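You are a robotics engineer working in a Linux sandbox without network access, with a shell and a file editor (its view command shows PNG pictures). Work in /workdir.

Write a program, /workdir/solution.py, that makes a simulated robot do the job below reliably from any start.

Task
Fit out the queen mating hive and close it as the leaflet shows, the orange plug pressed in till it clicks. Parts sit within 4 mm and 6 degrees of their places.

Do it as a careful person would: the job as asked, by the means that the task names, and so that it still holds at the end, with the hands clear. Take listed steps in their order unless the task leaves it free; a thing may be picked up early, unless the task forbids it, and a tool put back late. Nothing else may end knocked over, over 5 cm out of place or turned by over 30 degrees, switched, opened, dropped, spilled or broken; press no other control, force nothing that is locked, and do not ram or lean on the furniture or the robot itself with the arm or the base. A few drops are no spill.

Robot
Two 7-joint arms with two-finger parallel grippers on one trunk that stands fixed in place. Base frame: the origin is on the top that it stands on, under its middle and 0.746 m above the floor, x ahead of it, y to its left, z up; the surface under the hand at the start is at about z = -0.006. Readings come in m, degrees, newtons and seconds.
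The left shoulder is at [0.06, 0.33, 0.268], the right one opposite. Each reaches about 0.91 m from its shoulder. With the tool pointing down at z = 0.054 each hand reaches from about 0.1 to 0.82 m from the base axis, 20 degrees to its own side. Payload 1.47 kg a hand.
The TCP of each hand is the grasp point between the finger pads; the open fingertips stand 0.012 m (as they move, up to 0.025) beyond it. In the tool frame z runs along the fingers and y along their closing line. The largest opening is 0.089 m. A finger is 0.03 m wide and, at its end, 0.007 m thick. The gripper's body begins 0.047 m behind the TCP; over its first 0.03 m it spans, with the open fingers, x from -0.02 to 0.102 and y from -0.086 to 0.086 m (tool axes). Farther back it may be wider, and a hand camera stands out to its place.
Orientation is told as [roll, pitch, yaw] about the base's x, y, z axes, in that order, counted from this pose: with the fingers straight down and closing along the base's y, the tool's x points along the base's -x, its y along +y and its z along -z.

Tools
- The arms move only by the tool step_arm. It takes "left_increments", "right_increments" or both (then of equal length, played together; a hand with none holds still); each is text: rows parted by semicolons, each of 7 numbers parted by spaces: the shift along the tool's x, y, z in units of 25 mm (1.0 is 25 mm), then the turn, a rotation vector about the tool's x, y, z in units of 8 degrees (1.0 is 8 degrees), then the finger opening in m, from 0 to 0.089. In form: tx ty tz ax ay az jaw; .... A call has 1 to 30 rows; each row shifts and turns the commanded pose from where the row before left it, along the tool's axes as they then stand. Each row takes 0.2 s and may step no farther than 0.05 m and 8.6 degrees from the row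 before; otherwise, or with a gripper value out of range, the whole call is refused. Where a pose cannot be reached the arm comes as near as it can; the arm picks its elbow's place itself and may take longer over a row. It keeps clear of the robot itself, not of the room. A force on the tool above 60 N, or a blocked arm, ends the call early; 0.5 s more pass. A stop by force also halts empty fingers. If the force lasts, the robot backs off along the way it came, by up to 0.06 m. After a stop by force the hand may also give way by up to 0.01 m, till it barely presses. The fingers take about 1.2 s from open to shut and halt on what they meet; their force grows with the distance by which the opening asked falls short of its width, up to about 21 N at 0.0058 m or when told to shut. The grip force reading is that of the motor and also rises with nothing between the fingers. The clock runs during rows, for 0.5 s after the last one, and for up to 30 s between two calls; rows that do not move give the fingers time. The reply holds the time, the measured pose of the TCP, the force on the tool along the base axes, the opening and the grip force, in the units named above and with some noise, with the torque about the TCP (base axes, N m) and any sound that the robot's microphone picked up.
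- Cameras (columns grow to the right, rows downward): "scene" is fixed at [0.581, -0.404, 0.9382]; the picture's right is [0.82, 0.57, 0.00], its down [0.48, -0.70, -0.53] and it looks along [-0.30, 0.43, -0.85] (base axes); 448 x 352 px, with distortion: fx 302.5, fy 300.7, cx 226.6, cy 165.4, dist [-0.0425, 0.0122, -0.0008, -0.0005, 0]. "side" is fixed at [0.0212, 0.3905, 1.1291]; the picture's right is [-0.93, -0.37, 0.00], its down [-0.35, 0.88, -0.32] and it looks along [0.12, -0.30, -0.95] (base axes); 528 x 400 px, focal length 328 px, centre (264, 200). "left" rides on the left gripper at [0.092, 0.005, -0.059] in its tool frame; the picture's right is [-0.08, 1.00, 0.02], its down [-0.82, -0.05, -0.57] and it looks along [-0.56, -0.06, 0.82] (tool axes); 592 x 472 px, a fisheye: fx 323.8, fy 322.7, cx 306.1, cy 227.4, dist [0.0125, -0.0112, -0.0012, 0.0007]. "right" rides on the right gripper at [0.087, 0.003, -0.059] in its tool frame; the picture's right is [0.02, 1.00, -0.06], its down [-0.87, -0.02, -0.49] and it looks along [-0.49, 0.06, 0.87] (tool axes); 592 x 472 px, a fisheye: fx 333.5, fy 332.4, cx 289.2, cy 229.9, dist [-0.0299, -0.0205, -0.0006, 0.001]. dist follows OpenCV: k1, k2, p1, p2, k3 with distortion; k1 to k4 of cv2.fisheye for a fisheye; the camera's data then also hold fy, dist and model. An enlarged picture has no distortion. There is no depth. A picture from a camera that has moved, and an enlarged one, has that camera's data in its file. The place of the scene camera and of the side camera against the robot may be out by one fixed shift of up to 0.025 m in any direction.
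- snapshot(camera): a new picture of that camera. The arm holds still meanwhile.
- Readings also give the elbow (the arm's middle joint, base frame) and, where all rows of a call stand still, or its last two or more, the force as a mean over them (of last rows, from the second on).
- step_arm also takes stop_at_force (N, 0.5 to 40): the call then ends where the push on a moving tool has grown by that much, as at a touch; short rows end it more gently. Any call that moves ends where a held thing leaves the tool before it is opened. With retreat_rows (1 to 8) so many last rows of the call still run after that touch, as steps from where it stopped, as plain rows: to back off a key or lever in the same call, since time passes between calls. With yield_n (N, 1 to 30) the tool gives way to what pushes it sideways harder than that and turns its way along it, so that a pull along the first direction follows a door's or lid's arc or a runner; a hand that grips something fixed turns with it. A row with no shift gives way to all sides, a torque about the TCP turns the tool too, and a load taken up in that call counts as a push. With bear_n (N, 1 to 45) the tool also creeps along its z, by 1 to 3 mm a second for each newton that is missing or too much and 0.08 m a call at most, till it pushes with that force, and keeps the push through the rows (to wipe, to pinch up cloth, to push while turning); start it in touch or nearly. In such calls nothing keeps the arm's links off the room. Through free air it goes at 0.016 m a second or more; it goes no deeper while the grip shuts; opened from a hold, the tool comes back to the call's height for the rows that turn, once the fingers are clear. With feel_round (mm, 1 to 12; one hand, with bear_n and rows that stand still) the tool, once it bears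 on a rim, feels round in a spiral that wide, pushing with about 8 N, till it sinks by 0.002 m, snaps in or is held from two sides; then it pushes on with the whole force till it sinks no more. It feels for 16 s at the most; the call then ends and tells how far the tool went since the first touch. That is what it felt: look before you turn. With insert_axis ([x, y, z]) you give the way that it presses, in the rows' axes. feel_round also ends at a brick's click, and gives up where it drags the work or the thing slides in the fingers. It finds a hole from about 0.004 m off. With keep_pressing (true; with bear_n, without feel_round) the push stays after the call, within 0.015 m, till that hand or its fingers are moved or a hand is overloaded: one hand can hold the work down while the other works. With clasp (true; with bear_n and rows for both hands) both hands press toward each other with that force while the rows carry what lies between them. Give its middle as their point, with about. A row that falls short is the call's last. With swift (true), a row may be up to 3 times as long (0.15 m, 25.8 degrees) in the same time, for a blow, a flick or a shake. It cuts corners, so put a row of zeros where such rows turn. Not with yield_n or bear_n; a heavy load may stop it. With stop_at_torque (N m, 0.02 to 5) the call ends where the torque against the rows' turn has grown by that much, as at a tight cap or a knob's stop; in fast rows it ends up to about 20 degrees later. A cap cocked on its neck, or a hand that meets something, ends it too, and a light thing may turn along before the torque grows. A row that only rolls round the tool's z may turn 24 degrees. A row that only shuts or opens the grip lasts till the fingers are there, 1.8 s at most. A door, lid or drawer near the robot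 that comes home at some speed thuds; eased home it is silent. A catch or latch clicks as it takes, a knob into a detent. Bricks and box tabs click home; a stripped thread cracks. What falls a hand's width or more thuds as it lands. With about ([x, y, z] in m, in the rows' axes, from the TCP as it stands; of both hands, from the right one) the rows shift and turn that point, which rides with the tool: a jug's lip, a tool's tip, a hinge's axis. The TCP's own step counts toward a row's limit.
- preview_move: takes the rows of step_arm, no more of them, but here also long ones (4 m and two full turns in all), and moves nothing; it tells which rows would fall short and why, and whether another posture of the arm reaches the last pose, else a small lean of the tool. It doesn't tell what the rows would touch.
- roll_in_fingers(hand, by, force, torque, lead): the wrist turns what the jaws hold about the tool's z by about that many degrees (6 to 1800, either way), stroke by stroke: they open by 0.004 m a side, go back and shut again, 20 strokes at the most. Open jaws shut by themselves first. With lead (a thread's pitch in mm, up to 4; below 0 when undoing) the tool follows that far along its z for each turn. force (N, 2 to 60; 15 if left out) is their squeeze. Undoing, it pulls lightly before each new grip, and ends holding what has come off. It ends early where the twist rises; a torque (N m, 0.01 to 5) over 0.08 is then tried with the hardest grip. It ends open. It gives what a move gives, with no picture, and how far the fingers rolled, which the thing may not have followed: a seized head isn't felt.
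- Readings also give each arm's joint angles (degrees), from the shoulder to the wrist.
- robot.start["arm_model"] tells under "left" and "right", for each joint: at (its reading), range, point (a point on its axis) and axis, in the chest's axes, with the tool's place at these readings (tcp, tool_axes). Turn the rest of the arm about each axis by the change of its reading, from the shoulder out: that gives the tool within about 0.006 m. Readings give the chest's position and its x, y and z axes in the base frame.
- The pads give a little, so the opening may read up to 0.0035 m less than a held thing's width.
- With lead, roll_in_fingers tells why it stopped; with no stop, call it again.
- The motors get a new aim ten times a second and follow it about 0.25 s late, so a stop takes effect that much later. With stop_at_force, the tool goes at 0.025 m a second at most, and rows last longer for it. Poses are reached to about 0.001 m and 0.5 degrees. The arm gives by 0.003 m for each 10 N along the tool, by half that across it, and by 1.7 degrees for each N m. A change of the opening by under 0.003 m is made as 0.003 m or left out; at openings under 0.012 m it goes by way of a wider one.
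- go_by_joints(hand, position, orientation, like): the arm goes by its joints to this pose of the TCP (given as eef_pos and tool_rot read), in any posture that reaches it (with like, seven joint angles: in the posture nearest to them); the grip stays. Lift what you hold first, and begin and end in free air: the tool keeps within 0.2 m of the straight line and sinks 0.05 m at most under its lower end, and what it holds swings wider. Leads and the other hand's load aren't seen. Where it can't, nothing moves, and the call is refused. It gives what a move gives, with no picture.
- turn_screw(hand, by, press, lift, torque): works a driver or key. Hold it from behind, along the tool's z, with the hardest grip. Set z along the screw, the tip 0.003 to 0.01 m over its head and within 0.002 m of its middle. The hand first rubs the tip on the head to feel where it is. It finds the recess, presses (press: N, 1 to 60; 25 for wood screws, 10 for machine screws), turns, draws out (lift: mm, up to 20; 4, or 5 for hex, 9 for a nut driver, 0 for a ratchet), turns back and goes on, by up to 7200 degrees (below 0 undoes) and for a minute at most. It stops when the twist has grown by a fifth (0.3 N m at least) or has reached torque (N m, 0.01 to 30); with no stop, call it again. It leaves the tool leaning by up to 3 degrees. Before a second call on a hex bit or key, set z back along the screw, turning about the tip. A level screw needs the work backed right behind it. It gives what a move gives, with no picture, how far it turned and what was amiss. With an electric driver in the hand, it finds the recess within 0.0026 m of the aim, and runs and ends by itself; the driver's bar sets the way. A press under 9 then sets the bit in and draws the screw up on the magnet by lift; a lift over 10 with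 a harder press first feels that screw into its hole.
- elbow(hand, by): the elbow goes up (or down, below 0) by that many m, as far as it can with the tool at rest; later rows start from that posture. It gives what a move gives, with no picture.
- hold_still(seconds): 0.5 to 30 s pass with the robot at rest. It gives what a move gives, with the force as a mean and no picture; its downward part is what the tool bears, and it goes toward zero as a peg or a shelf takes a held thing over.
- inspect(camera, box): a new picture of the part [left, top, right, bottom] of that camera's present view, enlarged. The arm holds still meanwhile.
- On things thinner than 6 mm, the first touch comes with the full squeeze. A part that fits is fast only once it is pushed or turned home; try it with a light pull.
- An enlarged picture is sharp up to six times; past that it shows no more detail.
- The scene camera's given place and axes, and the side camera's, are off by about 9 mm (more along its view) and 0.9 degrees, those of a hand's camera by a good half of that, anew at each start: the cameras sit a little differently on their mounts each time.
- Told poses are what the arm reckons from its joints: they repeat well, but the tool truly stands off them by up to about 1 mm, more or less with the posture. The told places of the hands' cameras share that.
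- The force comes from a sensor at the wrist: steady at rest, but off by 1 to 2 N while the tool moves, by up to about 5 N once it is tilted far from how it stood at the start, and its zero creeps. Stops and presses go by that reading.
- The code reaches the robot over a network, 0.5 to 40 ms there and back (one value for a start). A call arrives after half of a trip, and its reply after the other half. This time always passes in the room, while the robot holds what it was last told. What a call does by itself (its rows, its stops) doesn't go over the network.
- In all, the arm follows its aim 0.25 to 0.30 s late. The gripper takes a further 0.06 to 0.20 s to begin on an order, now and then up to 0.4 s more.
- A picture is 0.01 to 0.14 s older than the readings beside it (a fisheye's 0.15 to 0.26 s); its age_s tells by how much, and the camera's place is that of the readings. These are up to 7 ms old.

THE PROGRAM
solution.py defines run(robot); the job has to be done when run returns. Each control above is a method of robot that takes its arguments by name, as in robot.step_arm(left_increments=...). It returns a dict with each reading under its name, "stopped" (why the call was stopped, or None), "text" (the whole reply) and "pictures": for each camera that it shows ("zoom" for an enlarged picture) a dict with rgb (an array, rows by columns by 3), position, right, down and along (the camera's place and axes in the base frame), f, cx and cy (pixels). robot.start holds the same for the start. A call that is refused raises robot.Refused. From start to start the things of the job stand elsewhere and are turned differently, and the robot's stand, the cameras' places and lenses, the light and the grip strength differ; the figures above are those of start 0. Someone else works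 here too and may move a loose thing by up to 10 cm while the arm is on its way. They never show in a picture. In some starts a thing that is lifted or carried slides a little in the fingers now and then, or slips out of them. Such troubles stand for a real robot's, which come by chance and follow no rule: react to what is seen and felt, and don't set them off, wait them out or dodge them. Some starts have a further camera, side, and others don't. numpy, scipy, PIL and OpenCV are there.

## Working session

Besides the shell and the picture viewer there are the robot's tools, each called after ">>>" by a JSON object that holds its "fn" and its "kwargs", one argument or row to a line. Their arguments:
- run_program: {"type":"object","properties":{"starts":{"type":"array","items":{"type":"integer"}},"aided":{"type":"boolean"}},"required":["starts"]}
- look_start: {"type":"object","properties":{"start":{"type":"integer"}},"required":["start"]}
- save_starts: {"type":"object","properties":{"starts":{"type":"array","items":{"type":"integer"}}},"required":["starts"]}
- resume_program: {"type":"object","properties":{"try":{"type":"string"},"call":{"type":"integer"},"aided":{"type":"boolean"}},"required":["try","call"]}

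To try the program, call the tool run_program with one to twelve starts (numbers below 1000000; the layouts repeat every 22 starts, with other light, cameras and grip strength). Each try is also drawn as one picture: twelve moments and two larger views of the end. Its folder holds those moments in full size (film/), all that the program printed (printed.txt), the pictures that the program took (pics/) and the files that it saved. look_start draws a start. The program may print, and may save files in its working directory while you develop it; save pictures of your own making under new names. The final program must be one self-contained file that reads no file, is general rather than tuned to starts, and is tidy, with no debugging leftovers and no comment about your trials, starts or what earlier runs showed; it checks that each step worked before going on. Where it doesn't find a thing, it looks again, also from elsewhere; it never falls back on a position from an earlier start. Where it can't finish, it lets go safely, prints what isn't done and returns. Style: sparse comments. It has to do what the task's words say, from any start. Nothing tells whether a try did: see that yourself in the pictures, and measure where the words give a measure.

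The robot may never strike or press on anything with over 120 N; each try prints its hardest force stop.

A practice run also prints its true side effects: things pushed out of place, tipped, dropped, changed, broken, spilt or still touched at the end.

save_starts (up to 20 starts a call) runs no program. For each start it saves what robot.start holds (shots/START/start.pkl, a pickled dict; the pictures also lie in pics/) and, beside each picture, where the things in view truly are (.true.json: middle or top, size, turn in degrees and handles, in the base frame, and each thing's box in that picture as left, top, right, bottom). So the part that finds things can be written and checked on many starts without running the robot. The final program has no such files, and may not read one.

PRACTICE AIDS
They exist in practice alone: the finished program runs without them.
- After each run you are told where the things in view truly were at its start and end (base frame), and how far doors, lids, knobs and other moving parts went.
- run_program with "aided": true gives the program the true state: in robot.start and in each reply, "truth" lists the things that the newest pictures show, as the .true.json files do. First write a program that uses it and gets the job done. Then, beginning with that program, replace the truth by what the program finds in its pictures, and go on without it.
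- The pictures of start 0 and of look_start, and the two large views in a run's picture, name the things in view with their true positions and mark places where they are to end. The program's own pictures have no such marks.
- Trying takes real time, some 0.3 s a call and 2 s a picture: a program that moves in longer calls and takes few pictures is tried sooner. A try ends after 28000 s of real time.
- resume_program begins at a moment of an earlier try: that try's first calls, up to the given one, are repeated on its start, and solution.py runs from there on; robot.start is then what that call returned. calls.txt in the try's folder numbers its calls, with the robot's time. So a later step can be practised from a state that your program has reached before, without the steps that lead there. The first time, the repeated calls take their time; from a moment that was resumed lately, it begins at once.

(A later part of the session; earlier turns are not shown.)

```bash
cd /workdir; md5sum solution.py; cp solution.py /tmp/clean041.py
```

```text
b78127dda34999fa32af44f27467da28  solution.py
```

>>> {"fn": "run_program", "kwargs": {
  "starts": [354,356,357,359,361,362,363,365,367,370,372,373]
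}}

```text
start 354: the program ran to its end; ended at 1177 s after 775 calls; force stops 0; side effects: none; picture: runs/042_start354/film.png
truly, at the start (base frame, m): blue hive box middle [0.342, 0.028, 0.059], turned -94.0 degrees; comb frame middle [0.541, 0.396, 0.063], turned -148.0 degrees; comb frame middle [0.589, 0.409, 0.063], turned -165.0 degrees; comb frame middle [0.636, 0.422, 0.063], turned 19.0 degrees; comb frame middle [0.684, 0.435, 0.063], turned -165.0 degrees; wire queen excluder middle [0.477, 0.381, 0.06], turned -170.0 degrees; white syrup feeder middle [0.221, -0.201, 0.049], turned 8.0 degrees; cork float middle [0.537, 0.063, 0.045], turned -150.0 degrees; cork float middle [0.181, -0.075, 0.045], turned -63.0 degrees; crown board middle [0.231, 0.334, 0.014], turned -8.0 degrees; narrow feeder lid middle [0.124, 0.147, 0.014], turned -8.0 degrees; hive roof middle [0.454, -0.3, 0.039], turned -106.0 degrees; orange queen cell plug middle [0.194, 0.037, 0.01], turned 170.0 degrees; leaflet middle [0.708, 0.0, 0.135], turned -91.0 degrees
truly, at the end (base frame, m): blue hive box middle [0.342, 0.027, 0.059], turned -94.0 degrees; comb frame middle [0.363, 0.107, 0.064], turned -94.0 degrees; comb frame middle [0.359, 0.075, 0.064], turned 86.0 degrees; comb frame middle [0.355, 0.01, 0.064], turned -94.0 degrees; comb frame middle [0.358, 0.042, 0.064], turned 86.0 degrees; wire queen excluder middle [0.353, -0.013, 0.061], turned 86.0 degrees; white syrup feeder middle [0.353, -0.047, 0.06], turned -94.0 degrees; cork float middle [0.325, -0.043, 0.061], turned 86.0 degrees; cork float middle [0.379, -0.047, 0.061], turned 87.0 degrees; crown board middle [0.358, 0.059, 0.126], turned -94.0 degrees; narrow feeder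 lid middle [0.351, -0.047, 0.126], turned 86.0 degrees; hive roof middle [0.357, 0.027, 0.133], turned 86.0 degrees; orange queen cell plug middle [0.358, 0.059, 0.114], turned 7.0 degrees

start 356: the program ran to its end; ended at 1107 s after 683 calls; force stops 0; side effects: none; picture: runs/042_start356/film.png
truly, at the start (base frame, m): blue hive box middle [0.312, 0.045, 0.055], turned -92.0 degrees; comb frame middle [0.393, -0.205, 0.053], turned 85.0 degrees; comb frame middle [0.389, -0.255, 0.053], turned -80.0 degrees; comb frame middle [0.385, -0.305, 0.053], turned 85.0 degrees; comb frame middle [0.381, -0.356, 0.053], turned -84.0 degrees; wire queen excluder middle [0.397, -0.158, 0.051], turned -95.0 degrees; white syrup feeder middle [0.182, -0.45, 0.045], turned -2.0 degrees; cork float middle [0.291, -0.474, 0.041], turned -83.0 degrees; cork float middle [0.152, -0.106, 0.041], turned 87.0 degrees; crown board middle [0.249, 0.378, 0.01], turned -12.0 degrees; narrow feeder lid middle [0.13, 0.066, 0.01], turned 29.0 degrees; hive roof middle [0.466, 0.37, 0.035], turned -92.0 degrees; orange queen cell plug middle [0.465, 0.026, 0.006], turned 98.0 degrees; frame stand middle [0.389, -0.254, 0.044], turned -95.0 degrees; leaflet middle [0.62, -0.1, 0.136], turned -99.0 degrees; plug block middle [0.261, 0.232, 0.012], turned -121.0 degrees
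truly, at the end (base frame, m): blue hive box middle [0.312, 0.045, 0.055], turned -93.0 degrees; comb frame middle [0.327, 0.061, 0.06], turned -93.0 degrees; comb frame middle [0.33, 0.127, 0.06], turned -92.0 degrees; comb frame middle [0.329, 0.094, 0.06], turned -93.0 degrees; comb frame middle [0.326, 0.028, 0.06], turned 87.0 degrees; wire queen excluder middle [0.326, 0.004, 0.057], turned -92.0 degrees; white syrup feeder middle [0.323, -0.03, 0.056], turned 88.0 degrees; cork float middle [0.351, -0.03, 0.058], turned 89.0 degrees; cork float middle [0.294, -0.029, 0.058], turned -92.0 degrees; crown board middle [0.329, 0.076, 0.123], turned 87.0 degrees; narrow feeder lid middle [0.323, -0.031, 0.123], turned -93.0 degrees; hive roof middle [0.327, 0.045, 0.131], turned 87.0 degrees
lid: the lid is not where it was

start 357: the program ran to its end; ended at 3299 s after 1159 calls; force stops 0; side effects: none; picture: runs/042_start357/film.png
truly, at the start (base frame, m): blue hive box middle [0.433, 0.032, 0.064], turned -178.0 degrees; comb frame middle [0.357, -0.174, 0.065], turned 92.0 degrees; comb frame middle [0.359, -0.224, 0.065], turned 92.0 degrees; comb frame middle [0.361, -0.275, 0.065], turned 92.0 degrees; comb frame middle [0.362, -0.325, 0.065], turned 92.0 degrees; wire queen excluder middle [0.356, -0.126, 0.062], turned -88.0 degrees; white syrup feeder middle [0.139, 0.111, 0.053], turned -4.0 degrees; cork float middle [0.244, -0.007, 0.049], turned -135.0 degrees; cork float middle [0.169, -0.38, 0.049], turned 109.0 degrees; crown board middle [0.212, 0.518, 0.015], turned -127.0 degrees; narrow feeder lid middle [0.345, 0.357, 0.015], turned -96.0 degrees; hive roof middle [0.521, 0.345, 0.042], turned -93.0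 degrees; orange queen cell plug middle [0.385, 0.264, 0.011], turned -156.0 degrees; frame stand middle [0.359, -0.223, 0.051], turned -88.0 degrees; plug block middle [0.3, 0.257, 0.018], turned -90.0 degrees; leaflet middle [0.738, 0.067, 0.142], turned -96.0 degrees
truly, at the end (base frame, m): blue hive box middle [0.433, 0.032, 0.064], turned -179.0 degrees; comb frame middle [0.452, 0.017, 0.069], turned 1.0 degrees; comb frame middle [0.521, 0.018, 0.069], turned -179.0 degrees; comb frame middle [0.416, 0.016, 0.069], turned 1.0 degrees; comb frame middle [0.487, 0.017, 0.069], turned 1.0 degrees; wire queen excluder middle [0.391, 0.015, 0.066], turned -179.0 degrees; white syrup feeder middle [0.36, 0.015, 0.065], turned 1.0 degrees; cork float middle [0.36, 0.044, 0.067], turned 1.0 degrees; cork float middle [0.358, -0.014, 0.067], turned 92.0 degrees; crown board middle [0.468, 0.016, 0.137], turned -179.0 degrees; narrow feeder lid middle [0.353, 0.015, 0.137], turned -179.0 degrees; hive roof middle [0.433, 0.015, 0.145], turned 1.0 degrees; orange queen cell plug middle [0.468, 0.016, 0.124], turned -10.0 degrees
excluder: the excluder is pinched in the stand

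start 359: the program ran to its end; ended at 1174 s after 753 calls; force stops 0; side effects: hive roof is still touched; picture: runs/042_start359/film.png
truly, at the start (base frame, m): blue hive box middle [0.369, -0.037, 0.049], turned -97.0 degrees; comb frame middle [0.42, -0.329, 0.049], turned -63.0 degrees; comb frame middle [0.44, -0.384, 0.049], turned -73.0 degrees; comb frame middle [0.455, -0.43, 0.049], turned -68.0 degrees; comb frame middle [0.471, -0.481, 0.049], turned -64.0 degrees; wire queen excluder middle [0.404, -0.284, 0.046], turned -71.0 degrees; white syrup feeder middle [0.141, -0.111, 0.039], turned -153.0 degrees; cork float middle [0.258, -0.396, 0.035], turned 43.0 degrees; cork float middle [0.133, -0.515, 0.035], turned 40.0 degrees; crown board middle [0.253, 0.36, 0.004], turned 11.0 degrees; narrow feeder lid middle [0.403, 0.165, 0.004], turned -91.0 degrees; hive roof middle [0.519, 0.326, 0.029], turned 76.0 degrees; orange queen cell plug middle [0.536, 0.06, 0.001], turned 133.0 degrees; plug block middle [0.28, 0.13, 0.009], turned -48.0 degrees; frame stand middle [0.436, -0.376, 0.039], turned -71.0 degrees
truly, at the end (base frame, m): blue hive box middle [0.369, -0.037, 0.049], turned -97.0 degrees; comb frame middle [0.38, -0.054, 0.054], turned -97.0 degrees; comb frame middle [0.393, 0.04, 0.054], turned -97.0 degrees; comb frame middle [0.385, -0.022, 0.054], turned -98.0 degrees; comb frame middle [0.388, 0.01, 0.054], turned -97.0 degrees; wire queen excluder middle [0.377, -0.078, 0.051], turned 83.0 degrees; white syrup feeder middle [0.373, -0.106, 0.05], turned 83.0 degrees; cork float middle [0.346, -0.101, 0.051], turned -98.0 degrees; cork float middle [0.4, -0.108, 0.051], turned 86.0 degrees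; crown board middle [0.386, -0.006, 0.115], turned 83.0 degrees; narrow feeder lid middle [0.374, -0.111, 0.115], turned 83.0 degrees; hive roof middle [0.232, 0.556, 0.371], turned 32.0 degrees; orange queen cell plug middle [0.386, -0.006, 0.104], turned -66.0 degrees
roof: the box is not where it was
roof: the cameras do not get a view of the place
roof: the right arm has no clear way
roof: the right arm has no clear way
roof: the right arm has no clear way
roof: the right arm has no clear way
roof: the right arm has no clear way
roof: the right arm has no clear way
roof: the right arm has no clear way
roof: the right arm has no clear way
roof: the right arm has no clear way
roof: the right arm has no clear way
roof: the right arm has no clear way
roof: the right arm has no clear way
Stopped: the roof could not be put in its place. Not done: roof.

start 361: the program ran to its end; ended at 1030 s after 663 calls; force stops 0; side effects: none; picture: runs/042_start361/film.png
truly, at the start (base frame, m): blue hive box middle [0.456, 0.307, 0.055], turned 94.0 degrees; comb frame middle [0.426, 0.035, 0.056], turned 102.0 degrees; comb frame middle [0.437, -0.013, 0.056], turned 102.0 degrees; comb frame middle [0.447, -0.061, 0.056], turned 114.0 degrees; comb frame middle [0.458, -0.109, 0.056], turned 102.0 degrees; wire queen excluder middle [0.416, 0.08, 0.053], turned -78.0 degrees; white syrup feeder middle [0.2, -0.153, 0.045], turned -40.0 degrees; cork float middle [0.119, 0.116, 0.042], turned 68.0 degrees; cork float middle [0.378, -0.247, 0.042], turned 157.0 degrees; crown board middle [0.044, 0.647, 0.01], turned -119.0 degrees; narrow feeder lid middle [0.05, 0.458, 0.01], turned 77.0 degrees; hive roof middle [0.574, 0.65, 0.035],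 turned -86.0 degrees; orange queen cell plug middle [0.218, 0.212, 0.007], turned -43.0 degrees; frame stand middle [0.437, -0.012, 0.045], turned -78.0 degrees; plug block middle [0.213, 0.463, 0.013], turned -85.0 degrees; leaflet middle [0.688, 0.215, 0.137], turned -91.0 degrees
truly, at the end (base frame, m): blue hive box middle [0.456, 0.307, 0.055], turned 94.0 degrees; comb frame middle [0.441, 0.322, 0.06], turned -86.0 degrees; comb frame middle [0.444, 0.257, 0.06], turned -86.0 degrees; comb frame middle [0.443, 0.289, 0.06], turned -86.0 degrees; comb frame middle [0.447, 0.224, 0.06], turned 94.0 degrees; wire queen excluder middle [0.439, 0.346, 0.057], turned -86.0 degrees; white syrup feeder middle [0.436, 0.377, 0.057], turned -85.0 degrees; cork float middle [0.409, 0.375, 0.058], turned 100.0 degrees; cork float middle [0.461, 0.379, 0.058], turned 95.0 degrees; crown board middle [0.443, 0.273, 0.123], turned -86.0 degrees; narrow feeder lid middle [0.436, 0.38, 0.123], turned 94.0 degrees; hive roof middle [0.441, 0.306, 0.13], turned -85.0 degrees; orange queen cell plug middle [0.443, 0.273, 0.111], turned -98.0 degrees; plug block middle [0.213, 0.463, 0.013], turned -85.0 degrees

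start 362: the program ran to its end; ended at 1162 s after 744 calls; force stops 0; side effects: none; picture: runs/042_start362/film.png
truly, at the start (base frame, m): blue hive box middle [0.401, 0.174, 0.051], turned 103.0 degrees; comb frame middle [0.476, -0.113, 0.051], turned 75.0 degrees; comb frame middle [0.46, -0.166, 0.051], turned 85.0 degrees; comb frame middle [0.449, -0.214, 0.051], turned 76.0 degrees; comb frame middle [0.437, -0.262, 0.051], turned 93.0 degrees; wire queen excluder middle [0.483, -0.073, 0.048], turned -104.0 degrees; white syrup feeder middle [0.235, 0.057, 0.041], turned -26.0 degrees; cork float middle [0.071, -0.067, 0.038], turned 179.0 degrees; cork float middle [0.248, -0.312, 0.038], turned -50.0 degrees; crown board middle [0.165, 0.54, 0.006], turned 0.0 degrees; narrow feeder lid middle [0.272, 0.394, 0.006], turned 93.0 degrees; hive roof middle [0.506, 0.5, 0.031], turned 87.0 degrees; orange queen cell plug middle [0.19, 0.252, 0.0], turned 141.0 degrees; plug block middle [0.255, 0.287, 0.011], turned -89.0 degrees; frame stand middle [0.461, -0.165, 0.041], turned -104.0 degrees
truly, at the end (base frame, m): blue hive box middle [0.401, 0.175, 0.051], turned 103.0 degrees; comb frame middle [0.384, 0.187, 0.056], turned 103.0 degrees; comb frame middle [0.406, 0.092, 0.056], turned 102.0 degrees; comb frame middle [0.391, 0.156, 0.056], turned 103.0 degrees; comb frame middle [0.398, 0.124, 0.056], turned 103.0 degrees; wire queen excluder middle [0.377, 0.21, 0.053], turned -77.0 degrees; white syrup feeder middle [0.371, 0.241, 0.052], turned -77.0 degrees; cork float middle [0.4, 0.248, 0.054], turned -167.0 degrees; cork float middle [0.345, 0.237, 0.054], turned -167.0 degrees; crown board middle [0.393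, 0.14, 0.118], turned -77.0 degrees; narrow feeder lid middle [0.37, 0.243, 0.118], turned 103.0 degrees; hive roof middle [0.388, 0.172, 0.126], turned 103.0 degrees
roof: the roof slipped out of the fingers
roof: the roof slipped out of the fingers

start 363: the program ran to its end; ended at 4570 s after 1396 calls; force stops 0; side effects: none; picture: runs/042_start363/film.png
truly, at the start (base frame, m): blue hive box middle [0.367, 0.168, 0.057], turned -85.0 degrees; comb frame middle [0.477, -0.098, 0.058], turned 89.0 degrees; comb frame middle [0.477, -0.145, 0.058], turned 89.0 degrees; comb frame middle [0.476, -0.193, 0.058], turned 89.0 degrees; comb frame middle [0.475, -0.24, 0.058], turned 89.0 degrees; wire queen excluder middle [0.478, -0.053, 0.055], turned -91.0 degrees; white syrup feeder middle [0.276, -0.126, 0.046], turned -43.0 degrees; cork float middle [0.163, 0.049, 0.043], turned -171.0 degrees; cork float middle [0.348, -0.282, 0.043], turned 79.0 degrees; crown board middle [0.08, 0.594, 0.009], turned 101.0 degrees; narrow feeder lid middle [0.164, 0.181, 0.009], turned -67.0 degrees; hive roof middle [0.526, 0.538, 0.036], turned -159.0 degrees; orange queen cell plug middle [0.199, 0.471, 0.003], turned 139.0 degrees; leaflet middle [0.685, 0.161, 0.134], turned -86.0 degrees; frame stand middle [0.477, -0.144, 0.046], turned -91.0 degrees; plug block middle [0.225, 0.336, 0.014], turned -88.0 degrees
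truly, at the end (base frame, m): blue hive box middle [0.367, 0.167, 0.057], turned -85.0 degrees; comb frame middle [0.378, 0.222, 0.062], turned -85.0 degrees; comb frame middle [0.376, 0.256, 0.062], turned -85.0 degrees; comb frame middle [0.384, 0.152, 0.062], turned -85.0 degrees; comb frame middle [0.381, 0.187, 0.062], turned -85.0 degrees; wire queen excluder middle [0.387, 0.127, 0.059], turned -85.0 degrees; white syrup feeder middle [0.389, 0.093, 0.058], turned 95.0 degrees; cork float middle [0.417, 0.094, 0.06], turned 5.0 degrees; cork float middle [0.363, 0.089, 0.06], turned 95.0 degrees; crown board middle [0.379, 0.202, 0.128], turned -85.0 degrees; narrow feeder lid middle [0.388, 0.091, 0.128], turned -85.0 degrees; hive roof middle [0.381, 0.169, 0.136], turned 95.0 degrees; orange queen cell plug middle [0.379, 0.202, 0.116], turned -17.0 degrees
excluder: the excluder is pinched in the stand

start 365: the program ran to its end; ended at 3594 s after 1439 calls; force stops 0; side effects: none; picture: runs/042_start365/film.png
truly, at the start (base frame, m): blue hive box middle [0.349, 0.11, 0.057], turned -1.0 degrees; comb frame middle [0.371, -0.16, 0.055], turned 91.0 degrees; comb frame middle [0.365, -0.21, 0.055], turned -97.0 degrees; comb frame middle [0.361, -0.25, 0.055], turned 83.0 degrees; comb frame middle [0.357, -0.292, 0.055], turned 79.0 degrees; wire queen excluder middle [0.375, -0.112, 0.055], turned -96.0 degrees; white syrup feeder middle [0.086, -0.198, 0.046], turned -147.0 degrees; cork float middle [0.163, 0.087, 0.042], turned 84.0 degrees; cork float middle [0.218, -0.081, 0.042], turned 84.0 degrees; crown board middle [0.239, 0.46, 0.007], turned -91.0 degrees; narrow feeder lid middle [0.519, 0.146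, 0.007], turned -1.0 degrees; hive roof middle [0.491, 0.415, 0.035], turned -95.0 degrees; orange queen cell plug middle [0.34, 0.276, 0.002], turned -153.0 degrees; frame stand middle [0.365, -0.209, 0.04], turned -96.0 degrees; plug block middle [0.269, 0.324, 0.01], turned -89.0 degrees
truly, at the end (base frame, m): blue hive box middle [0.349, 0.109, 0.057], turned -2.0 degrees; comb frame middle [0.366, 0.124, 0.063], turned -2.0 degrees; comb frame middle [0.257, 0.127, 0.063], turned -2.0 degrees; comb frame middle [0.33, 0.125, 0.063], turned -2.0 degrees; comb frame middle [0.293, 0.126, 0.063], turned 178.0 degrees; wire queen excluder middle [0.394, 0.124, 0.06], turned 178.0 degrees; white syrup feeder middle [0.431, 0.12, 0.059], turned 179.0 degrees; cork float middle [0.43, 0.091, 0.061], turned -2.0 degrees; cork float middle [0.433, 0.15, 0.061], turned 89.0 degrees; crown board middle [0.313, 0.126, 0.134], turned 178.0 degrees; narrow feeder lid middle [0.433, 0.123, 0.134], turned -2.0 degrees; hive roof middle [0.349, 0.127, 0.143], turned 178.0 degrees; orange queen cell plug middle [0.313, 0.126, 0.121], turned -99.0 degrees
excluder: the excluder is pinched in the stand
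excluder: the excluder does not go in
lid: the lid has shifted in the fingers
lid: the lid is not where it was

start 367: the program ran to its end; ended at 1114 s after 709 calls; force stops 0; side effects: none; picture: runs/042_start367/film.png
truly, at the start (base frame, m): blue hive box middle [0.398, -0.065, 0.056], turned -98.0 degrees; comb frame middle [0.413, -0.373, 0.056], turned -113.0 degrees; comb frame middle [0.406, -0.423, 0.056], turned 82.0 degrees; comb frame middle [0.399, -0.473, 0.056], turned 82.0 degrees; comb frame middle [0.392, -0.524, 0.056], turned 82.0 degrees; wire queen excluder middle [0.42, -0.325, 0.053], turned -98.0 degrees; white syrup feeder middle [0.056, -0.195, 0.046], turned -89.0 degrees; cork float middle [0.113, -0.536, 0.043], turned -105.0 degrees; cork float middle [0.189, -0.377, 0.043], turned 161.0 degrees; crown board middle [0.216, 0.42, 0.011], turned -16.0 degrees; narrow feeder lid middle [0.235, -0.001, 0.011], turned -86.0 degrees; hive roof middle [0.481, 0.259, 0.036], turned -82.0 degrees; orange queen cell plug middle [0.123, 0.194, 0.007], turned 148.0 degrees; plug block middle [0.304, 0.092, 0.014], turned -64.0 degrees; frame stand middle [0.406, -0.422, 0.046], turned -98.0 degrees
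truly, at the end (base frame, m): blue hive box middle [0.4, -0.069, 0.056], turned -98.0 degrees; comb frame middle [0.411, -0.087, 0.062], turned 82.0 degrees; comb frame middle [0.425, 0.011, 0.062], turned 82.0 degrees; comb frame middle [0.421, -0.022, 0.062], turned 82.0 degrees; comb frame middle [0.417, -0.054, 0.062], turned -98.0 degrees; wire queen excluder middle [0.41, -0.111, 0.059], turned -98.0 degrees; white syrup feeder middle [0.403, -0.143, 0.058], turned -98.0 degrees; cork float middle [0.378, -0.142, 0.059], turned 82.0 degrees; cork float middle [0.431, -0.149, 0.059], turned 172.0 degrees; crown board middle [0.419, -0.039, 0.125], turned -98.0 degrees; narrow feeder lid middle [0.404, -0.145, 0.125], turned 82.0 degrees; hive roof middle [0.415, -0.071, 0.133], turned 83.0 degrees; frame stand middle [0.406, -0.422, 0.046], turned -98.0 degrees
lid: the lid is not where it was

start 370: the program ran to its end; ended at 2150 s after 1068 calls; force stops 0; side effects: none; picture: runs/042_start370/film.png
truly, at the start (base frame, m): blue hive box middle [0.314, -0.147, 0.06], turned -97.0 degrees; comb frame middle [0.425, -0.407, 0.055], turned -91.0 degrees; comb frame middle [0.424, -0.456, 0.055], turned -91.0 degrees; comb frame middle [0.423, -0.505, 0.055], turned -91.0 degrees; comb frame middle [0.421, -0.554, 0.055], turned -91.0 degrees; wire queen excluder middle [0.426, -0.361, 0.058], turned -91.0 degrees; white syrup feeder middle [0.493, -0.221, 0.049], turned -117.0 degrees; cork float middle [0.253, -0.316, 0.046], turned -102.0 degrees; cork float middle [0.187, -0.424, 0.046], turned -103.0 degrees; crown board middle [0.203, 0.306, 0.012], turned -81.0 degrees; narrow feeder lid middle [0.499, -0.028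, 0.012], turned -34.0 degrees; hive roof middle [0.575, 0.277, 0.038], turned 109.0 degrees; orange queen cell plug middle [0.496, 0.074, 0.008], turned 69.0 degrees; plug block middle [0.258, 0.077, 0.015], turned -71.0 degrees; frame stand middle [0.424, -0.455, 0.046], turned -91.0 degrees
truly, at the end (base frame, m): blue hive box middle [0.308, -0.146, 0.06], turned -98.0 degrees; comb frame middle [0.322, -0.164, 0.066], turned -98.0 degrees; comb frame middle [0.331, -0.094, 0.066], turned -98.0 degrees; comb frame middle [0.336, -0.06, 0.066], turned -98.0 degrees; comb frame middle [0.327, -0.13, 0.066], turned -98.0 degrees; wire queen excluder middle [0.318, -0.191, 0.063], turned -98.0 degrees; white syrup feeder middle [0.315, -0.223, 0.062], turned -98.0 degrees; cork float middle [0.344, -0.229, 0.063], turned -98.0 degrees; cork float middle [0.287, -0.217, 0.063], turned -8.0 degrees; crown board middle [0.328, -0.113, 0.134], turned -98.0 degrees; narrow feeder lid middle [0.313, -0.227, 0.134], turned 83.0 degrees; hive roof middle [0.326, -0.147, 0.142], turned -98.0 degrees; frame stand middle [0.425, -0.446, 0.046], turned -91.0 degrees
excluder: the excluder is pinched in the stand
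crown board: the crown board is not where it was

start 372: the program ran to its end; ended at 1172 s after 755 calls; force stops 0; side effects: none; picture: runs/042_start372/film.png
truly, at the start (base frame, m): blue hive box middle [0.334, 0.289, 0.052], turned -98.0 degrees; comb frame middle [0.421, -0.03, 0.054], turned 95.0 degrees; comb frame middle [0.425, -0.078, 0.054], turned 95.0 degrees; comb frame middle [0.429, -0.125, 0.054], turned 89.0 degrees; comb frame middle [0.433, -0.173, 0.054], turned 78.0 degrees; wire queen excluder middle [0.418, 0.015, 0.051], turned -85.0 degrees; white syrup feeder middle [0.286, -0.23, 0.041], turned 4.0 degrees; cork float middle [0.53, 0.167, 0.038], turned 81.0 degrees; cork float middle [0.27, -0.054, 0.038], turned -151.0 degrees; crown board middle [0.174, 0.698, 0.005], turned -115.0 degrees; narrow feeder lid middle [0.122, 0.166, 0.005], turned -55.0 degrees; hive roof middle [0.544, 0.637, 0.031], turned 31.0 degrees; orange queen cell plug middle [0.538, 0.319, 0.002], turned 70.0 degrees; frame stand middle [0.425, -0.077, 0.042], turned -85.0 degrees; plug block middle [0.279, 0.475, 0.01], turned -76.0 degrees; leaflet middle [0.674, 0.188, 0.131], turned -92.0 degrees
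truly, at the end (base frame, m): blue hive box middle [0.313, 0.224, 0.052], turned -98.0 degrees; comb frame middle [0.329, 0.24, 0.057], turned 82.0 degrees; comb frame middle [0.34, 0.306, 0.057], turned 82.0 degrees; comb frame middle [0.335, 0.273, 0.057], turned 82.0 degrees; comb frame middle [0.325, 0.207, 0.057], turned 81.0 degrees; wire queen excluder middle [0.321, 0.182, 0.054], turned -98.0 degrees; white syrup feeder middle [0.318, 0.147, 0.053], turned -98.0 degrees; cork float middle [0.29, 0.152, 0.055], turned -98.0 degrees; cork float middle [0.344, 0.144, 0.055], turned 83.0 degrees; crown board middle [0.331, 0.254, 0.122], turned 82.0 degrees; narrow feeder lid middle [0.316, 0.147, 0.122], turned -98.0 degrees; hive roof middle [0.328, 0.222, 0.13], turned -98.0 degrees; orange queen cell plug middle [0.331, 0.254, 0.11], turned -47.0 degrees; plug block middle [0.279, 0.475, 0.01], turned -76.0 degrees
feeder: the box is not where it was
plug: the plug is not between the fingers

start 373: the program ran to its end; ended at 2168 s after 1027 calls; force stops 0; side effects: none; picture: runs/042_start373/film.png
truly, at the start (base frame, m): blue hive box middle [0.39, -0.041, 0.058], turned 13.0 degrees; comb frame middle [0.508, -0.283, 0.062], turned 96.0 degrees; comb frame middle [0.514, -0.34, 0.061], turned 91.0 degrees; comb frame middle [0.514, -0.387, 0.062], turned -87.0 degrees; comb frame middle [0.516, -0.435, 0.061], turned 91.0 degrees; wire queen excluder middle [0.508, -0.248, 0.057], turned -89.0 degrees; white syrup feeder middle [0.122, -0.108, 0.047], turned 156.0 degrees; cork float middle [0.291, -0.479, 0.044], turned -150.0 degrees; cork float middle [0.351, -0.563, 0.044], turned -162.0 degrees; crown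 board middle [0.21, 0.395, 0.009], turned -3.0 degrees; narrow feeder lid middle [0.136, 0.118, 0.009], turned -16.0 degrees; hive roof middle [0.511, 0.252, 0.036], turned -85.0 degrees; orange queen cell plug middle [0.155, -0.022, 0.003], turned 23.0 degrees; plug block middle [0.274, 0.1, 0.012], turned -98.0 degrees; frame stand middle [0.511, -0.339, 0.045], turned -89.0 degrees; leaflet middle [0.733, -0.077, 0.122], turned -91.0 degrees
truly, at the end (base frame, m): blue hive box middle [0.39, -0.041, 0.058], turned 13.0 degrees; comb frame middle [0.3, -0.046, 0.064], turned -167.0 degrees; wire queen excluder middle [0.429, -0.017, 0.061], turned 13.0 degrees; white syrup feeder middle [0.464, -0.009, 0.06], turned 14.0 degrees; cork float middle [0.456, 0.02, 0.061], turned -78.0 degrees; cork float middle [0.472, -0.037, 0.061], turned -76.0 degrees; crown board middle [0.352, -0.035, 0.132], turned -167.0 degrees; narrow feeder lid middle [0.465, -0.009, 0.132], turned 13.0 degrees; hive roof middle [0.388, -0.027, 0.14], turned -167.0 degrees; orange queen cell plug middle [0.352, -0.035, 0.119], turned 84.0 degrees
excluder: the excluder is pinched in the stand
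crown board: the crown board has shifted in the fingers
```

```bash
cd /workdir && tail -42 runs/042_start359/calls.txt | cut -c1-260; ls runs/042_start359/pics | tail -8
```

```text
702 1116.8 s go_by_joints
703 1118.7 s go_by_joints
704 1119.7 s step_arm
705 1120.9 s go_by_joints
706 1122.6 s go_by_joints
707 1124.5 s go_by_joints
708 1125.4 s step_arm
709 1126.7 s go_by_joints
710 1128.4 s go_by_joints
711 1130.3 s go_by_joints
712 1131.2 s step_arm
713 1132.5 s go_by_joints
714 1134.2 s go_by_joints
715 1136.1 s go_by_joints
716 1137.1 s step_arm
717 1138.3 s go_by_joints
718 1140.1 s go_by_joints
719 1141.9 s go_by_joints
720 1142.9 s step_arm
721 1144.2 s go_by_joints
722 1145.9 s go_by_joints
723 1147.7 s go_by_joints
724 1148.5 s step_arm
725 1149.3 s step_arm
726 1150.6 s go_by_joints
727 1152.3 s go_by_joints
728 1154.0 s go_by_joints
729 1154.9 s step_arm
730 1155.7 s step_arm
731 1156.8 s go_by_joints
732 1158.7 s go_by_joints
733 1160.5 s go_by_joints
734 1161.3 s step_arm
735 1162.1 s step_arm
736 1163.2 s go_by_joints
737 1165.7 s go_by_joints
738 1167.5 s go_by_joints
739 1168.3 s step_arm
740 1169.1 s step_arm
741 1170.1 s go_by_joints
742 1171.8 s go_by_joints
743 1173.6 s go_by_joints
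700_left.json
700_left.png
710_left.json
710_left.png
714_left.json
714_left.png
716_zoom.json
716_zoom.png
```

View /workdir/runs/042_start359/film.png

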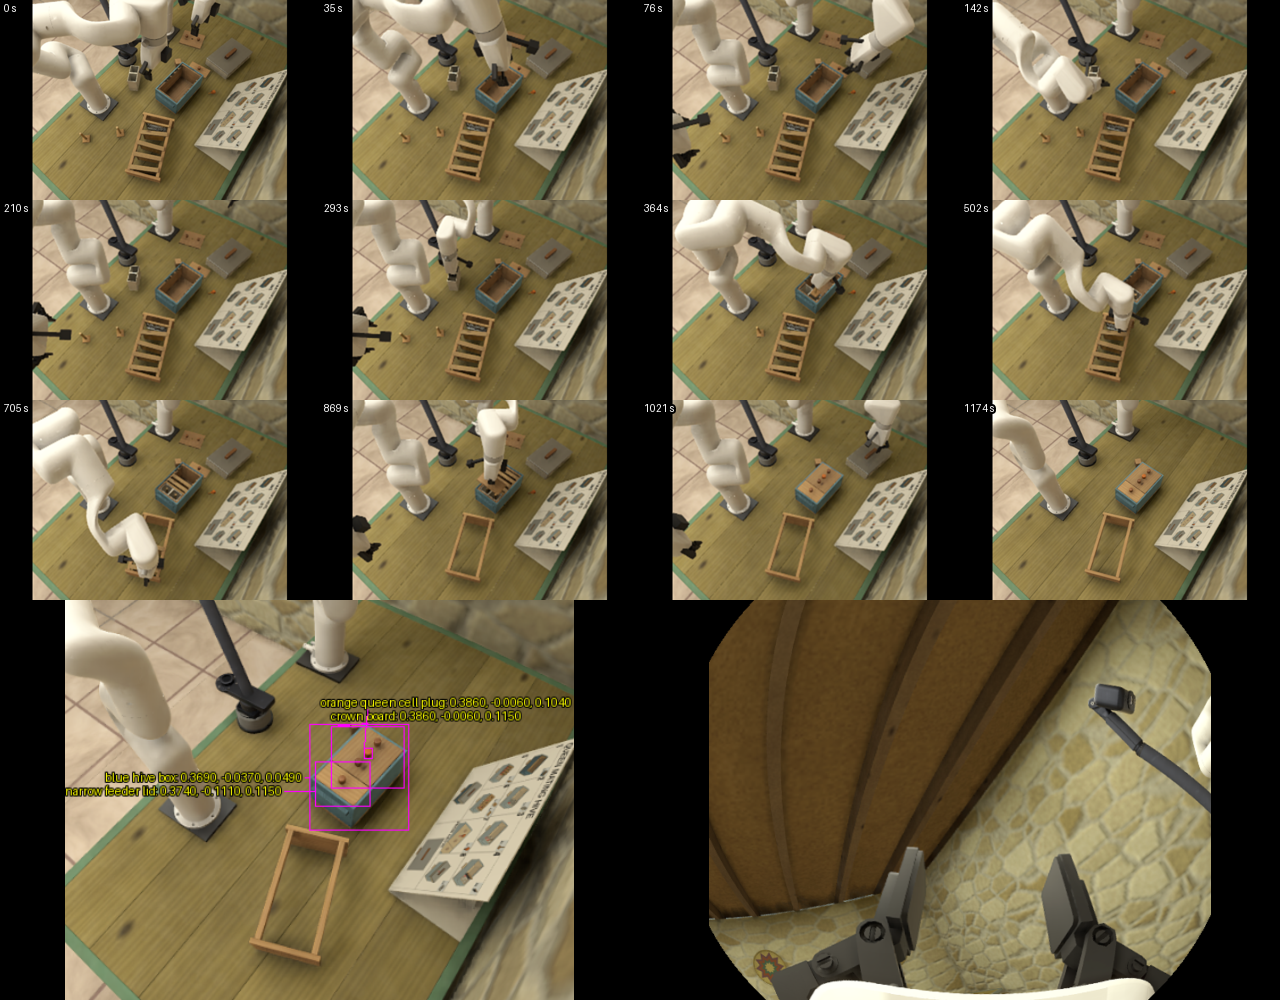

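```bash
cd /workdir && cat src/e_bench.py
```

```text
# ---------------------------------------------------------------- what is on the table

SEEN, LIKELY, SURE = 0.22, 0.285, 0.35
PLAIN = {BOX: 0.34, STAND: 0.34, FEEDER: 0.3, FLOAT: 0.24, EXCLUDER: 0.3, FRAME: 0.3, LID: 0.35, CROWN: 0.35,
         PLUG: 0.3, ROOF: 0.26, BLOCK: 0.3}
ON_TABLE = (8, 8, 0, 0, 0, 6, 1, 1)
ANYHOW = (6, 6, 6, 4, 4, 4)
ANY_SIZE = (8, 8, 0, 0, 0, 3, 4.5, 4.5, 4.5)
FALLEN = {FEEDER: [(0, 90), (90, 0), (0, 180)], FLOAT: [(0, 99)], EXCLUDER: [(0, 88)], FRAME: [(0, 88)]}


def room_walls(middle, reach):
    """The nearest that walls may stand: at this reach from the middle of the work, and clear of the parked arms."""
    poses = [shift(y=side * max(0.74, reach + side * middle)) @ turn(x=90 * side) for side in (1, -1)]
    return [Thing("wall", TABLE, pose) for pose in (*poses, shift(x=0.9) @ turn(y=-90))]


class Bench:
    """The two arms, and what they have seen of the things on the table."""

    def __init__(self, robot):
        readings = dict(robot.start)
        self.arms = left, right = [Arm(robot, side, readings) for side in ("left", "right")]
        left.other, right.other = right, left
        self.things, self.furniture = [], [Thing("all that is unseen", UNSEEN, shift()), *room_walls(0, 0)]
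        self.table = self.ground = self.box = self.stand = None
        self.fitted, self.asides = {}, itertools.cycle((0, 18, -18))

    @property
    def level(self):
        return self.table.pose[2, 3] if self.table else 0.0

    def others(self, thing):
        return [other for other in self.things if other is not thing]

    def obstacles(self, *but):
        return [thing for thing in self.things if thing.host not in self.arms and thing not in but] + self.furniture

    def no_go(self):
        """The obstacles, and the whole layer in which things may stand."""
        return self.obstacles() + [Thing("layer", TABLE, shift(z=self.level + 0.125))]

    def park(self, arm):
        for make_way in arm.other.park, arm.sidestep, arm.other.sidestep:
            with suppress(NoWay):
                return arm.park(self.no_go())
            with suppress(NoWay):
                make_way(self.no_go())
        return arm.park(self.no_go())

    def send(self, arm, joints):
        self.park(arm.other)
        arm.travel(joints, self.no_go())

    def views(self, arm, target, radius, sides):
        """Pictures of the target from those of the sides (distance, yaw, tilt) that the arm gets to."""
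        for side in sides:
            joints = arm.vantage(target, *side, self.no_go())
            if joints is not None:
                with suppress(NoWay):
                    self.send(arm, joints)
                    yield arm.look(target, radius)

    def overview(self):
        """Pictures of the whole table, each time from other spots."""
        aside, spots = next(self.asides), ((-60, 0.26), (-18, 0.46), (22, 0.5), (58, 0.3))
        targets = [(arm, arm.shoulder * [1, 1, 0] + turn(z=(inward + aside) * arm.signs[0])[:3, 0] * reach)
                   for arm in self.arms for inward, reach in spots]
        return [view for arm, target in targets for view in self.views(arm, target, 1, [(0.55, 180, 20)])]

    def chart(self, views, sought):
        """A plan of the whole table with the known things left out."""
        return Plan([view.without(self.rivals(sought)) for view in views], *TABLE_AREA, 0.002)

    def close_ups(self, target, radius, count=3, aside=0):
        distance = max(0.3, 1.7 * radius)
        sides = [(distance, yaw + aside, tilt) for yaw, tilt in ((100, 5), (180, 40), (260, 5), (180, -5), (20, 20))]
        arms = sorted(self.arms, key=lambda arm: (bool(arm.load), norm(arm.shoulder - target)))
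        return list(itertools.islice((view for arm in arms for view in self.views(arm, target, radius, sides)), count))

    def onlooker(self, arm, held):
        """Brings the free arm to where it sees the box and, from the side, what the other one holds over it."""
        target, things = self.box.world((0, 0, 150)), self.no_go() + [held]
        side = (heading(arm.other.pose[:3, 1]) - heading(target - arm.shoulder) + 90) % 180 - 90
        ways = (0.7 * side, -30), (0.7 * side + 180, 65), (0, -30), (180, 65), (90, 0), (270, 0)
        for (yaw, tilt), distance in itertools.product(ways, (0.4, 0.5, 0.6, 0.75)):
            joints = arm.vantage(target, distance, yaw, tilt, things, arm.other.joints)
            if joints is not None:
                with suppress(NoWay):
                    return arm.travel(joints, things)

    def register(self, view):
        """Shifts a view so that it agrees with the others on where the box is."""
        seen = fit(self.box, [view], (4, 4, 4), self.others(self.box))
        if seen.score > SEEN:
            view.told = self.box.pose @ inv(seen.pose) @ view.told

    @contextmanager
    def imagining(self, thing, pose):
        true = thing.pose, thing.host
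        thing.pose, thing.host = pose, None
        try:
            yield
        finally:
            thing.pose, thing.host = true

    def update(self, thing, pose):
        """Takes on a new pose of the thing; what it bears goes along."""
        change = pose @ inv(thing.pose)
        for other in self.things:
            if thing in (other, other.host):
                other.pose = squared(change @ other.pose)

    def track(self, thing, views, spread, frame=None, least=SEEN):
        seen = fit(thing, views, spread, self.others(thing), frame)
        if seen.score > least:
            self.update(thing, seen.pose)
        return seen.score > least

    def candidates(self, plan, thing, fallen=False):
        """Where the thing may be lying on the table, the likeliest place first."""
        rivals, found = self.rivals(thing), []
        if thing.shape is BOX:
            found = search(plan, thing, rivals, count=3)
        elif thing.shape is STAND:
            for looks, scale in ((FULL_STAND, 1), (STAND, 0.97), (STAND, 1.02)):
                sized = Thing(thing.name, STAND, thing.pose, scale)
                found += search(plan, sized, rivals, ANY_SIZE, count=4, looks=looks)
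        else:
            for rest in [(0, 90), (0, 75)] if thing.shape is PLUG else [(0, 0)] + fallen * FALLEN.get(thing.shape, []):
                laid = thing.put(shift(z=self.level - thing.put(turn(*rest)).bottom) @ turn(*rest))
                found += search(plan, laid, rivals, (5, 5, 0, 0, 0, 8), (0, 360 if any(rest) else 180),
                                6 if thing.radius > 0.07 else 14)
        return sorted(found, key=lambda seen: -seen.score)

    def rivals(self, thing):
        return [other for other in self.obstacles(thing) if other.host is not thing and other.shape is not TABLE]

    def confirmed(self, thing, candidates):
        """Takes a close look at the likeliest places, and settles on the best if it bears the thing out."""
        looked = []
        for guess in candidates:
            worth_it = all(seen.score < SURE and norm(guess.middle - seen.middle) > 0.01 for seen in looked)
            if worth_it and len(looked) < 3:
                views = self.close_ups(guess.middle, guess.radius + 0.03)
                looked.append(fit(guess, views, ON_TABLE, self.rivals(thing)))
        best = max(looked, key=lambda seen: seen.score, default=None)
        if best is None or best.score < SEEN:
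            return False
        self.update(thing, best.pose)
        thing.host = None
        return True

    def look_round(self, part, spot):
        """Pictures of a spot where the part may be; the things that stand there are brought up to date."""
        views = self.close_ups(spot * [1, 1, 0] + (self.level + 0.07) * UP, 0.21, 5, next(self.asides))
        for other in self.others(part):
            if other.host not in self.arms and other.distance(spot * [1, 1, 0]) < 0.12:
                seen = self.track(other, views, ON_TABLE, least=PLAIN[other.shape])
                if other is part.host and part.shape is not ROOF and not seen:
                    self.seek(other)
                    views = self.close_ups(part.middle, 0.21, 5)
        return [view.without(self.rivals(part)) for view in views]

    def rummage(self, part, spot, host, seat):
        """The best sighting of a part, lying anyhow, round a spot."""
        plan, obstacles = Plan(self.look_round(part, spot), spot - 0.26, spot + 0.26, 0.002), self.obstacles(part)
        cloud = plan.cloud(self.level + np.arange(0, 0.23, 0.002))
        for other in obstacles:
            cloud = cloud[other.distance(cloud) > (0.028 if other.shape in VAGUE else 0.004)]
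        found = [*map(part.put, (part.pose, part.home, host.pose @ seat)), *self.candidates(plan, part, True)[:4],
                 *tumbled(part, cloud, plan.views)]
        for kept in (12, 6, 1):
            found = [fit(guess, plan.views, ANYHOW, self.others(part)) for guess in found]
            found = sorted((seen for seen in found if not any(overlap(seen, other, 0.005) for other in obstacles)),
                           key=lambda seen: -seen.score)[:kept]
        if found and part.shape is FEEDER and has_fallen(found[0]):
            return right_way_round(found[0], plan.views, self.others(part))
        return found[0] if found else part.put(part.pose)

    def likely_spots(self, part):
        yield part.middle
        for place in self.candidates(self.chart(self.overview(), part), part, True)[:3] + [self.box, self.stand]:
            yield place.middle

    def recover(self, part, host, seat):
        """Finds a part again: round where it was last, or else anywhere."""
        best = part.put(part.pose)
        for spot in self.likely_spots(part):
            with suppress(Failed):
                best = max(best, self.rummage(part, spot, host, seat), key=lambda seen: seen.score)
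            if best.score > SURE:
                break
        if best.score < LIKELY:
            raise Gone(part, "is nowhere to be seen")
        part.pose, part.score, part.host = best.pose, best.score, None
        for bearer in self.box, self.stand:
            if (np.abs(bearer.local(part.middle)[:2]) < (115, 55)).all():
                part.host = bearer

    def seek(self, thing):
        """Finds the box or the stand again: near where it was, or else anywhere."""
        plan = Plan(self.close_ups(thing.middle, 0.25), thing.middle - 0.3, thing.middle + 0.3, 0.002)
        if not self.confirmed(thing, self.candidates(plan, thing)[:1]):
            self.seek_everywhere(thing)

    def seek_everywhere(self, thing):
        if not self.confirmed(thing, self.candidates(self.chart(self.overview(), thing), thing)):
            raise Gone(thing, "is nowhere to be seen")

    def add(self, plan, name, shape):
        unplaced = Thing(name, shape, shift(z=self.level), self.box.scale)
        found = self.candidates(plan, unplaced)
        thing = found[0] if found else unplaced
        if thing.score < SURE and not self.confirmed(thing, found):
            self.seek_everywhere(thing)
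        self.things.append(thing)
        return thing

    def add_easel(self, plan):
        def behind_box(guess):
            return guess.middle[0] > self.box.middle[0] + 0.2 and abs(guess.middle[1] - self.box.middle[1]) < 0.25

        spread, found = (15, 40, 8, 0, 0, 3, 4, 4), []
        for scale in (0.94, 0.98, 1.02):
            leaflet = Thing("leaflet", LEAFLET, shift(z=self.level + 0.136 * scale) @ turn(x=60), scale)
            found += search(plan, leaflet, self.things, spread, (-120, -60), 6, behind_box)[:3]
        found = sorted((fit(guess, plan.views, spread, self.things) for guess in found), key=lambda seen: -seen.score)
        for seen in found[:1]:
            foot = shift(z=self.level - seen.pose[2, 3]) @ seen.pose @ turn(x=-60)
            self.furniture.append(Thing("leaflet", EASEL, foot, seen.scale[0]))

    def add_hanging(self, radius):
        """Looks for the top bars of the excluder and the frames in the stand; tells whether all were found."""
        def hangs(bar):
            return (np.abs(stand.local(bar.middle)[:2]) < (119, 9)).all()

        stand, scale = self.stand, self.box.scale[0]
        views = self.close_ups(stand.world((0, 0, 100)), radius)
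        seen = fit(stand, views, ANY_SIZE)
        stand.pose, stand.scale = seen.pose, seen.scale
        plan, bars = Plan(views, stand.middle - 0.17, stand.middle + 0.17, 0.0015), []
        for (name, shape), top in itertools.product((("excluder", EXCLUDER), ("frame", FRAME)), (8, 17)):
            pose = stand.at(z=100) @ shift(z=(top - shape.height * scale) * MM)
            bar = Thing(name, Shape(shape.blocks[:2]), pose, scale)
            bars += [(seen, shape) for seen in search(plan, bar, [stand], (3, 3, 7, 2, 2, 3), (-22, 23), 8, hangs)]
        missing, hanging = [EXCLUDER] + 4 * [FRAME], []
        for bar, shape in sorted(bars, key=lambda found: -found[0].score):
            apart = all(norm(bar.middle - part.middle) > 0.014 for part in hanging)
            if apart and shape in missing and bar.score > SEEN:
                missing.remove(shape)
                hanging.append(Thing(bar.name, shape, bar.pose, scale))
                hanging[-1].host, hanging[-1].score = stand, bar.score
        if not missing:
            self.things += hanging
        return not missing

    def survey(self):
        for arm in sorted(self.arms, key=lambda arm: arm.pose[1, 3] * arm.signs[0]):
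            self.park(arm)
        views = self.overview()
        box = find_box(views)
        sides = (0.3, 20, 30), (0.36, 100, 0), (0.28, 180, 45), (0.26, 180, -10), (0.24, 270, 18)
        self.box = calibrate(box, [view for arm in self.arms[::-1]
                                   for view in self.views(arm, box.world((0, 0, 110)), 0.17, sides)])
        self.table = Thing("table", TABLE, shift(z=self.box.pose[2, 3]))
        self.things, self.furniture = [self.box], [self.table, *room_walls(self.box.middle[1], 0.9)]
        coarse, fine = Plan(views, *TABLE_AREA, 0.004), Plan(views, *TABLE_AREA, 0.002)
        self.add_easel(coarse)
        self.add(coarse, "roof", ROOF)
        self.stand = self.add(coarse, "stand", STAND)
        for name, shape in ("crown board", CROWN), ("lid", LID), ("feeder", FEEDER):
            self.add(fine, name, shape)
        fine = self.chart(views, self.table)
        for name, shape in ("float", FLOAT), ("float", FLOAT), ("plug", PLUG):
            self.add(fine, name, shape)
        with suppress(Failed):
            self.add(fine, "plug block", BLOCK)
        if not any(self.add_hanging(radius) for radius in (0.18, 0.21, 0.25)):
            raise Failed("the frames and the excluder are not all to be seen in the stand")
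        borne = [arm.shoulder for arm in self.arms] + [thing.outline() for thing in self.things]
        self.ground = cv2.convexHull(np.vstack(borne)[:, :2].astype(np.float32))
        self.furniture.append(Thing("trunk's foot", TRUNK_FOOT, shift()))
        for arm in self.arms:
            self.furniture.append(Thing("arm's foot", FOOT, shift(*arm.shoulder[:2], self.level)))
            arm.set_jaw(OPEN)
```

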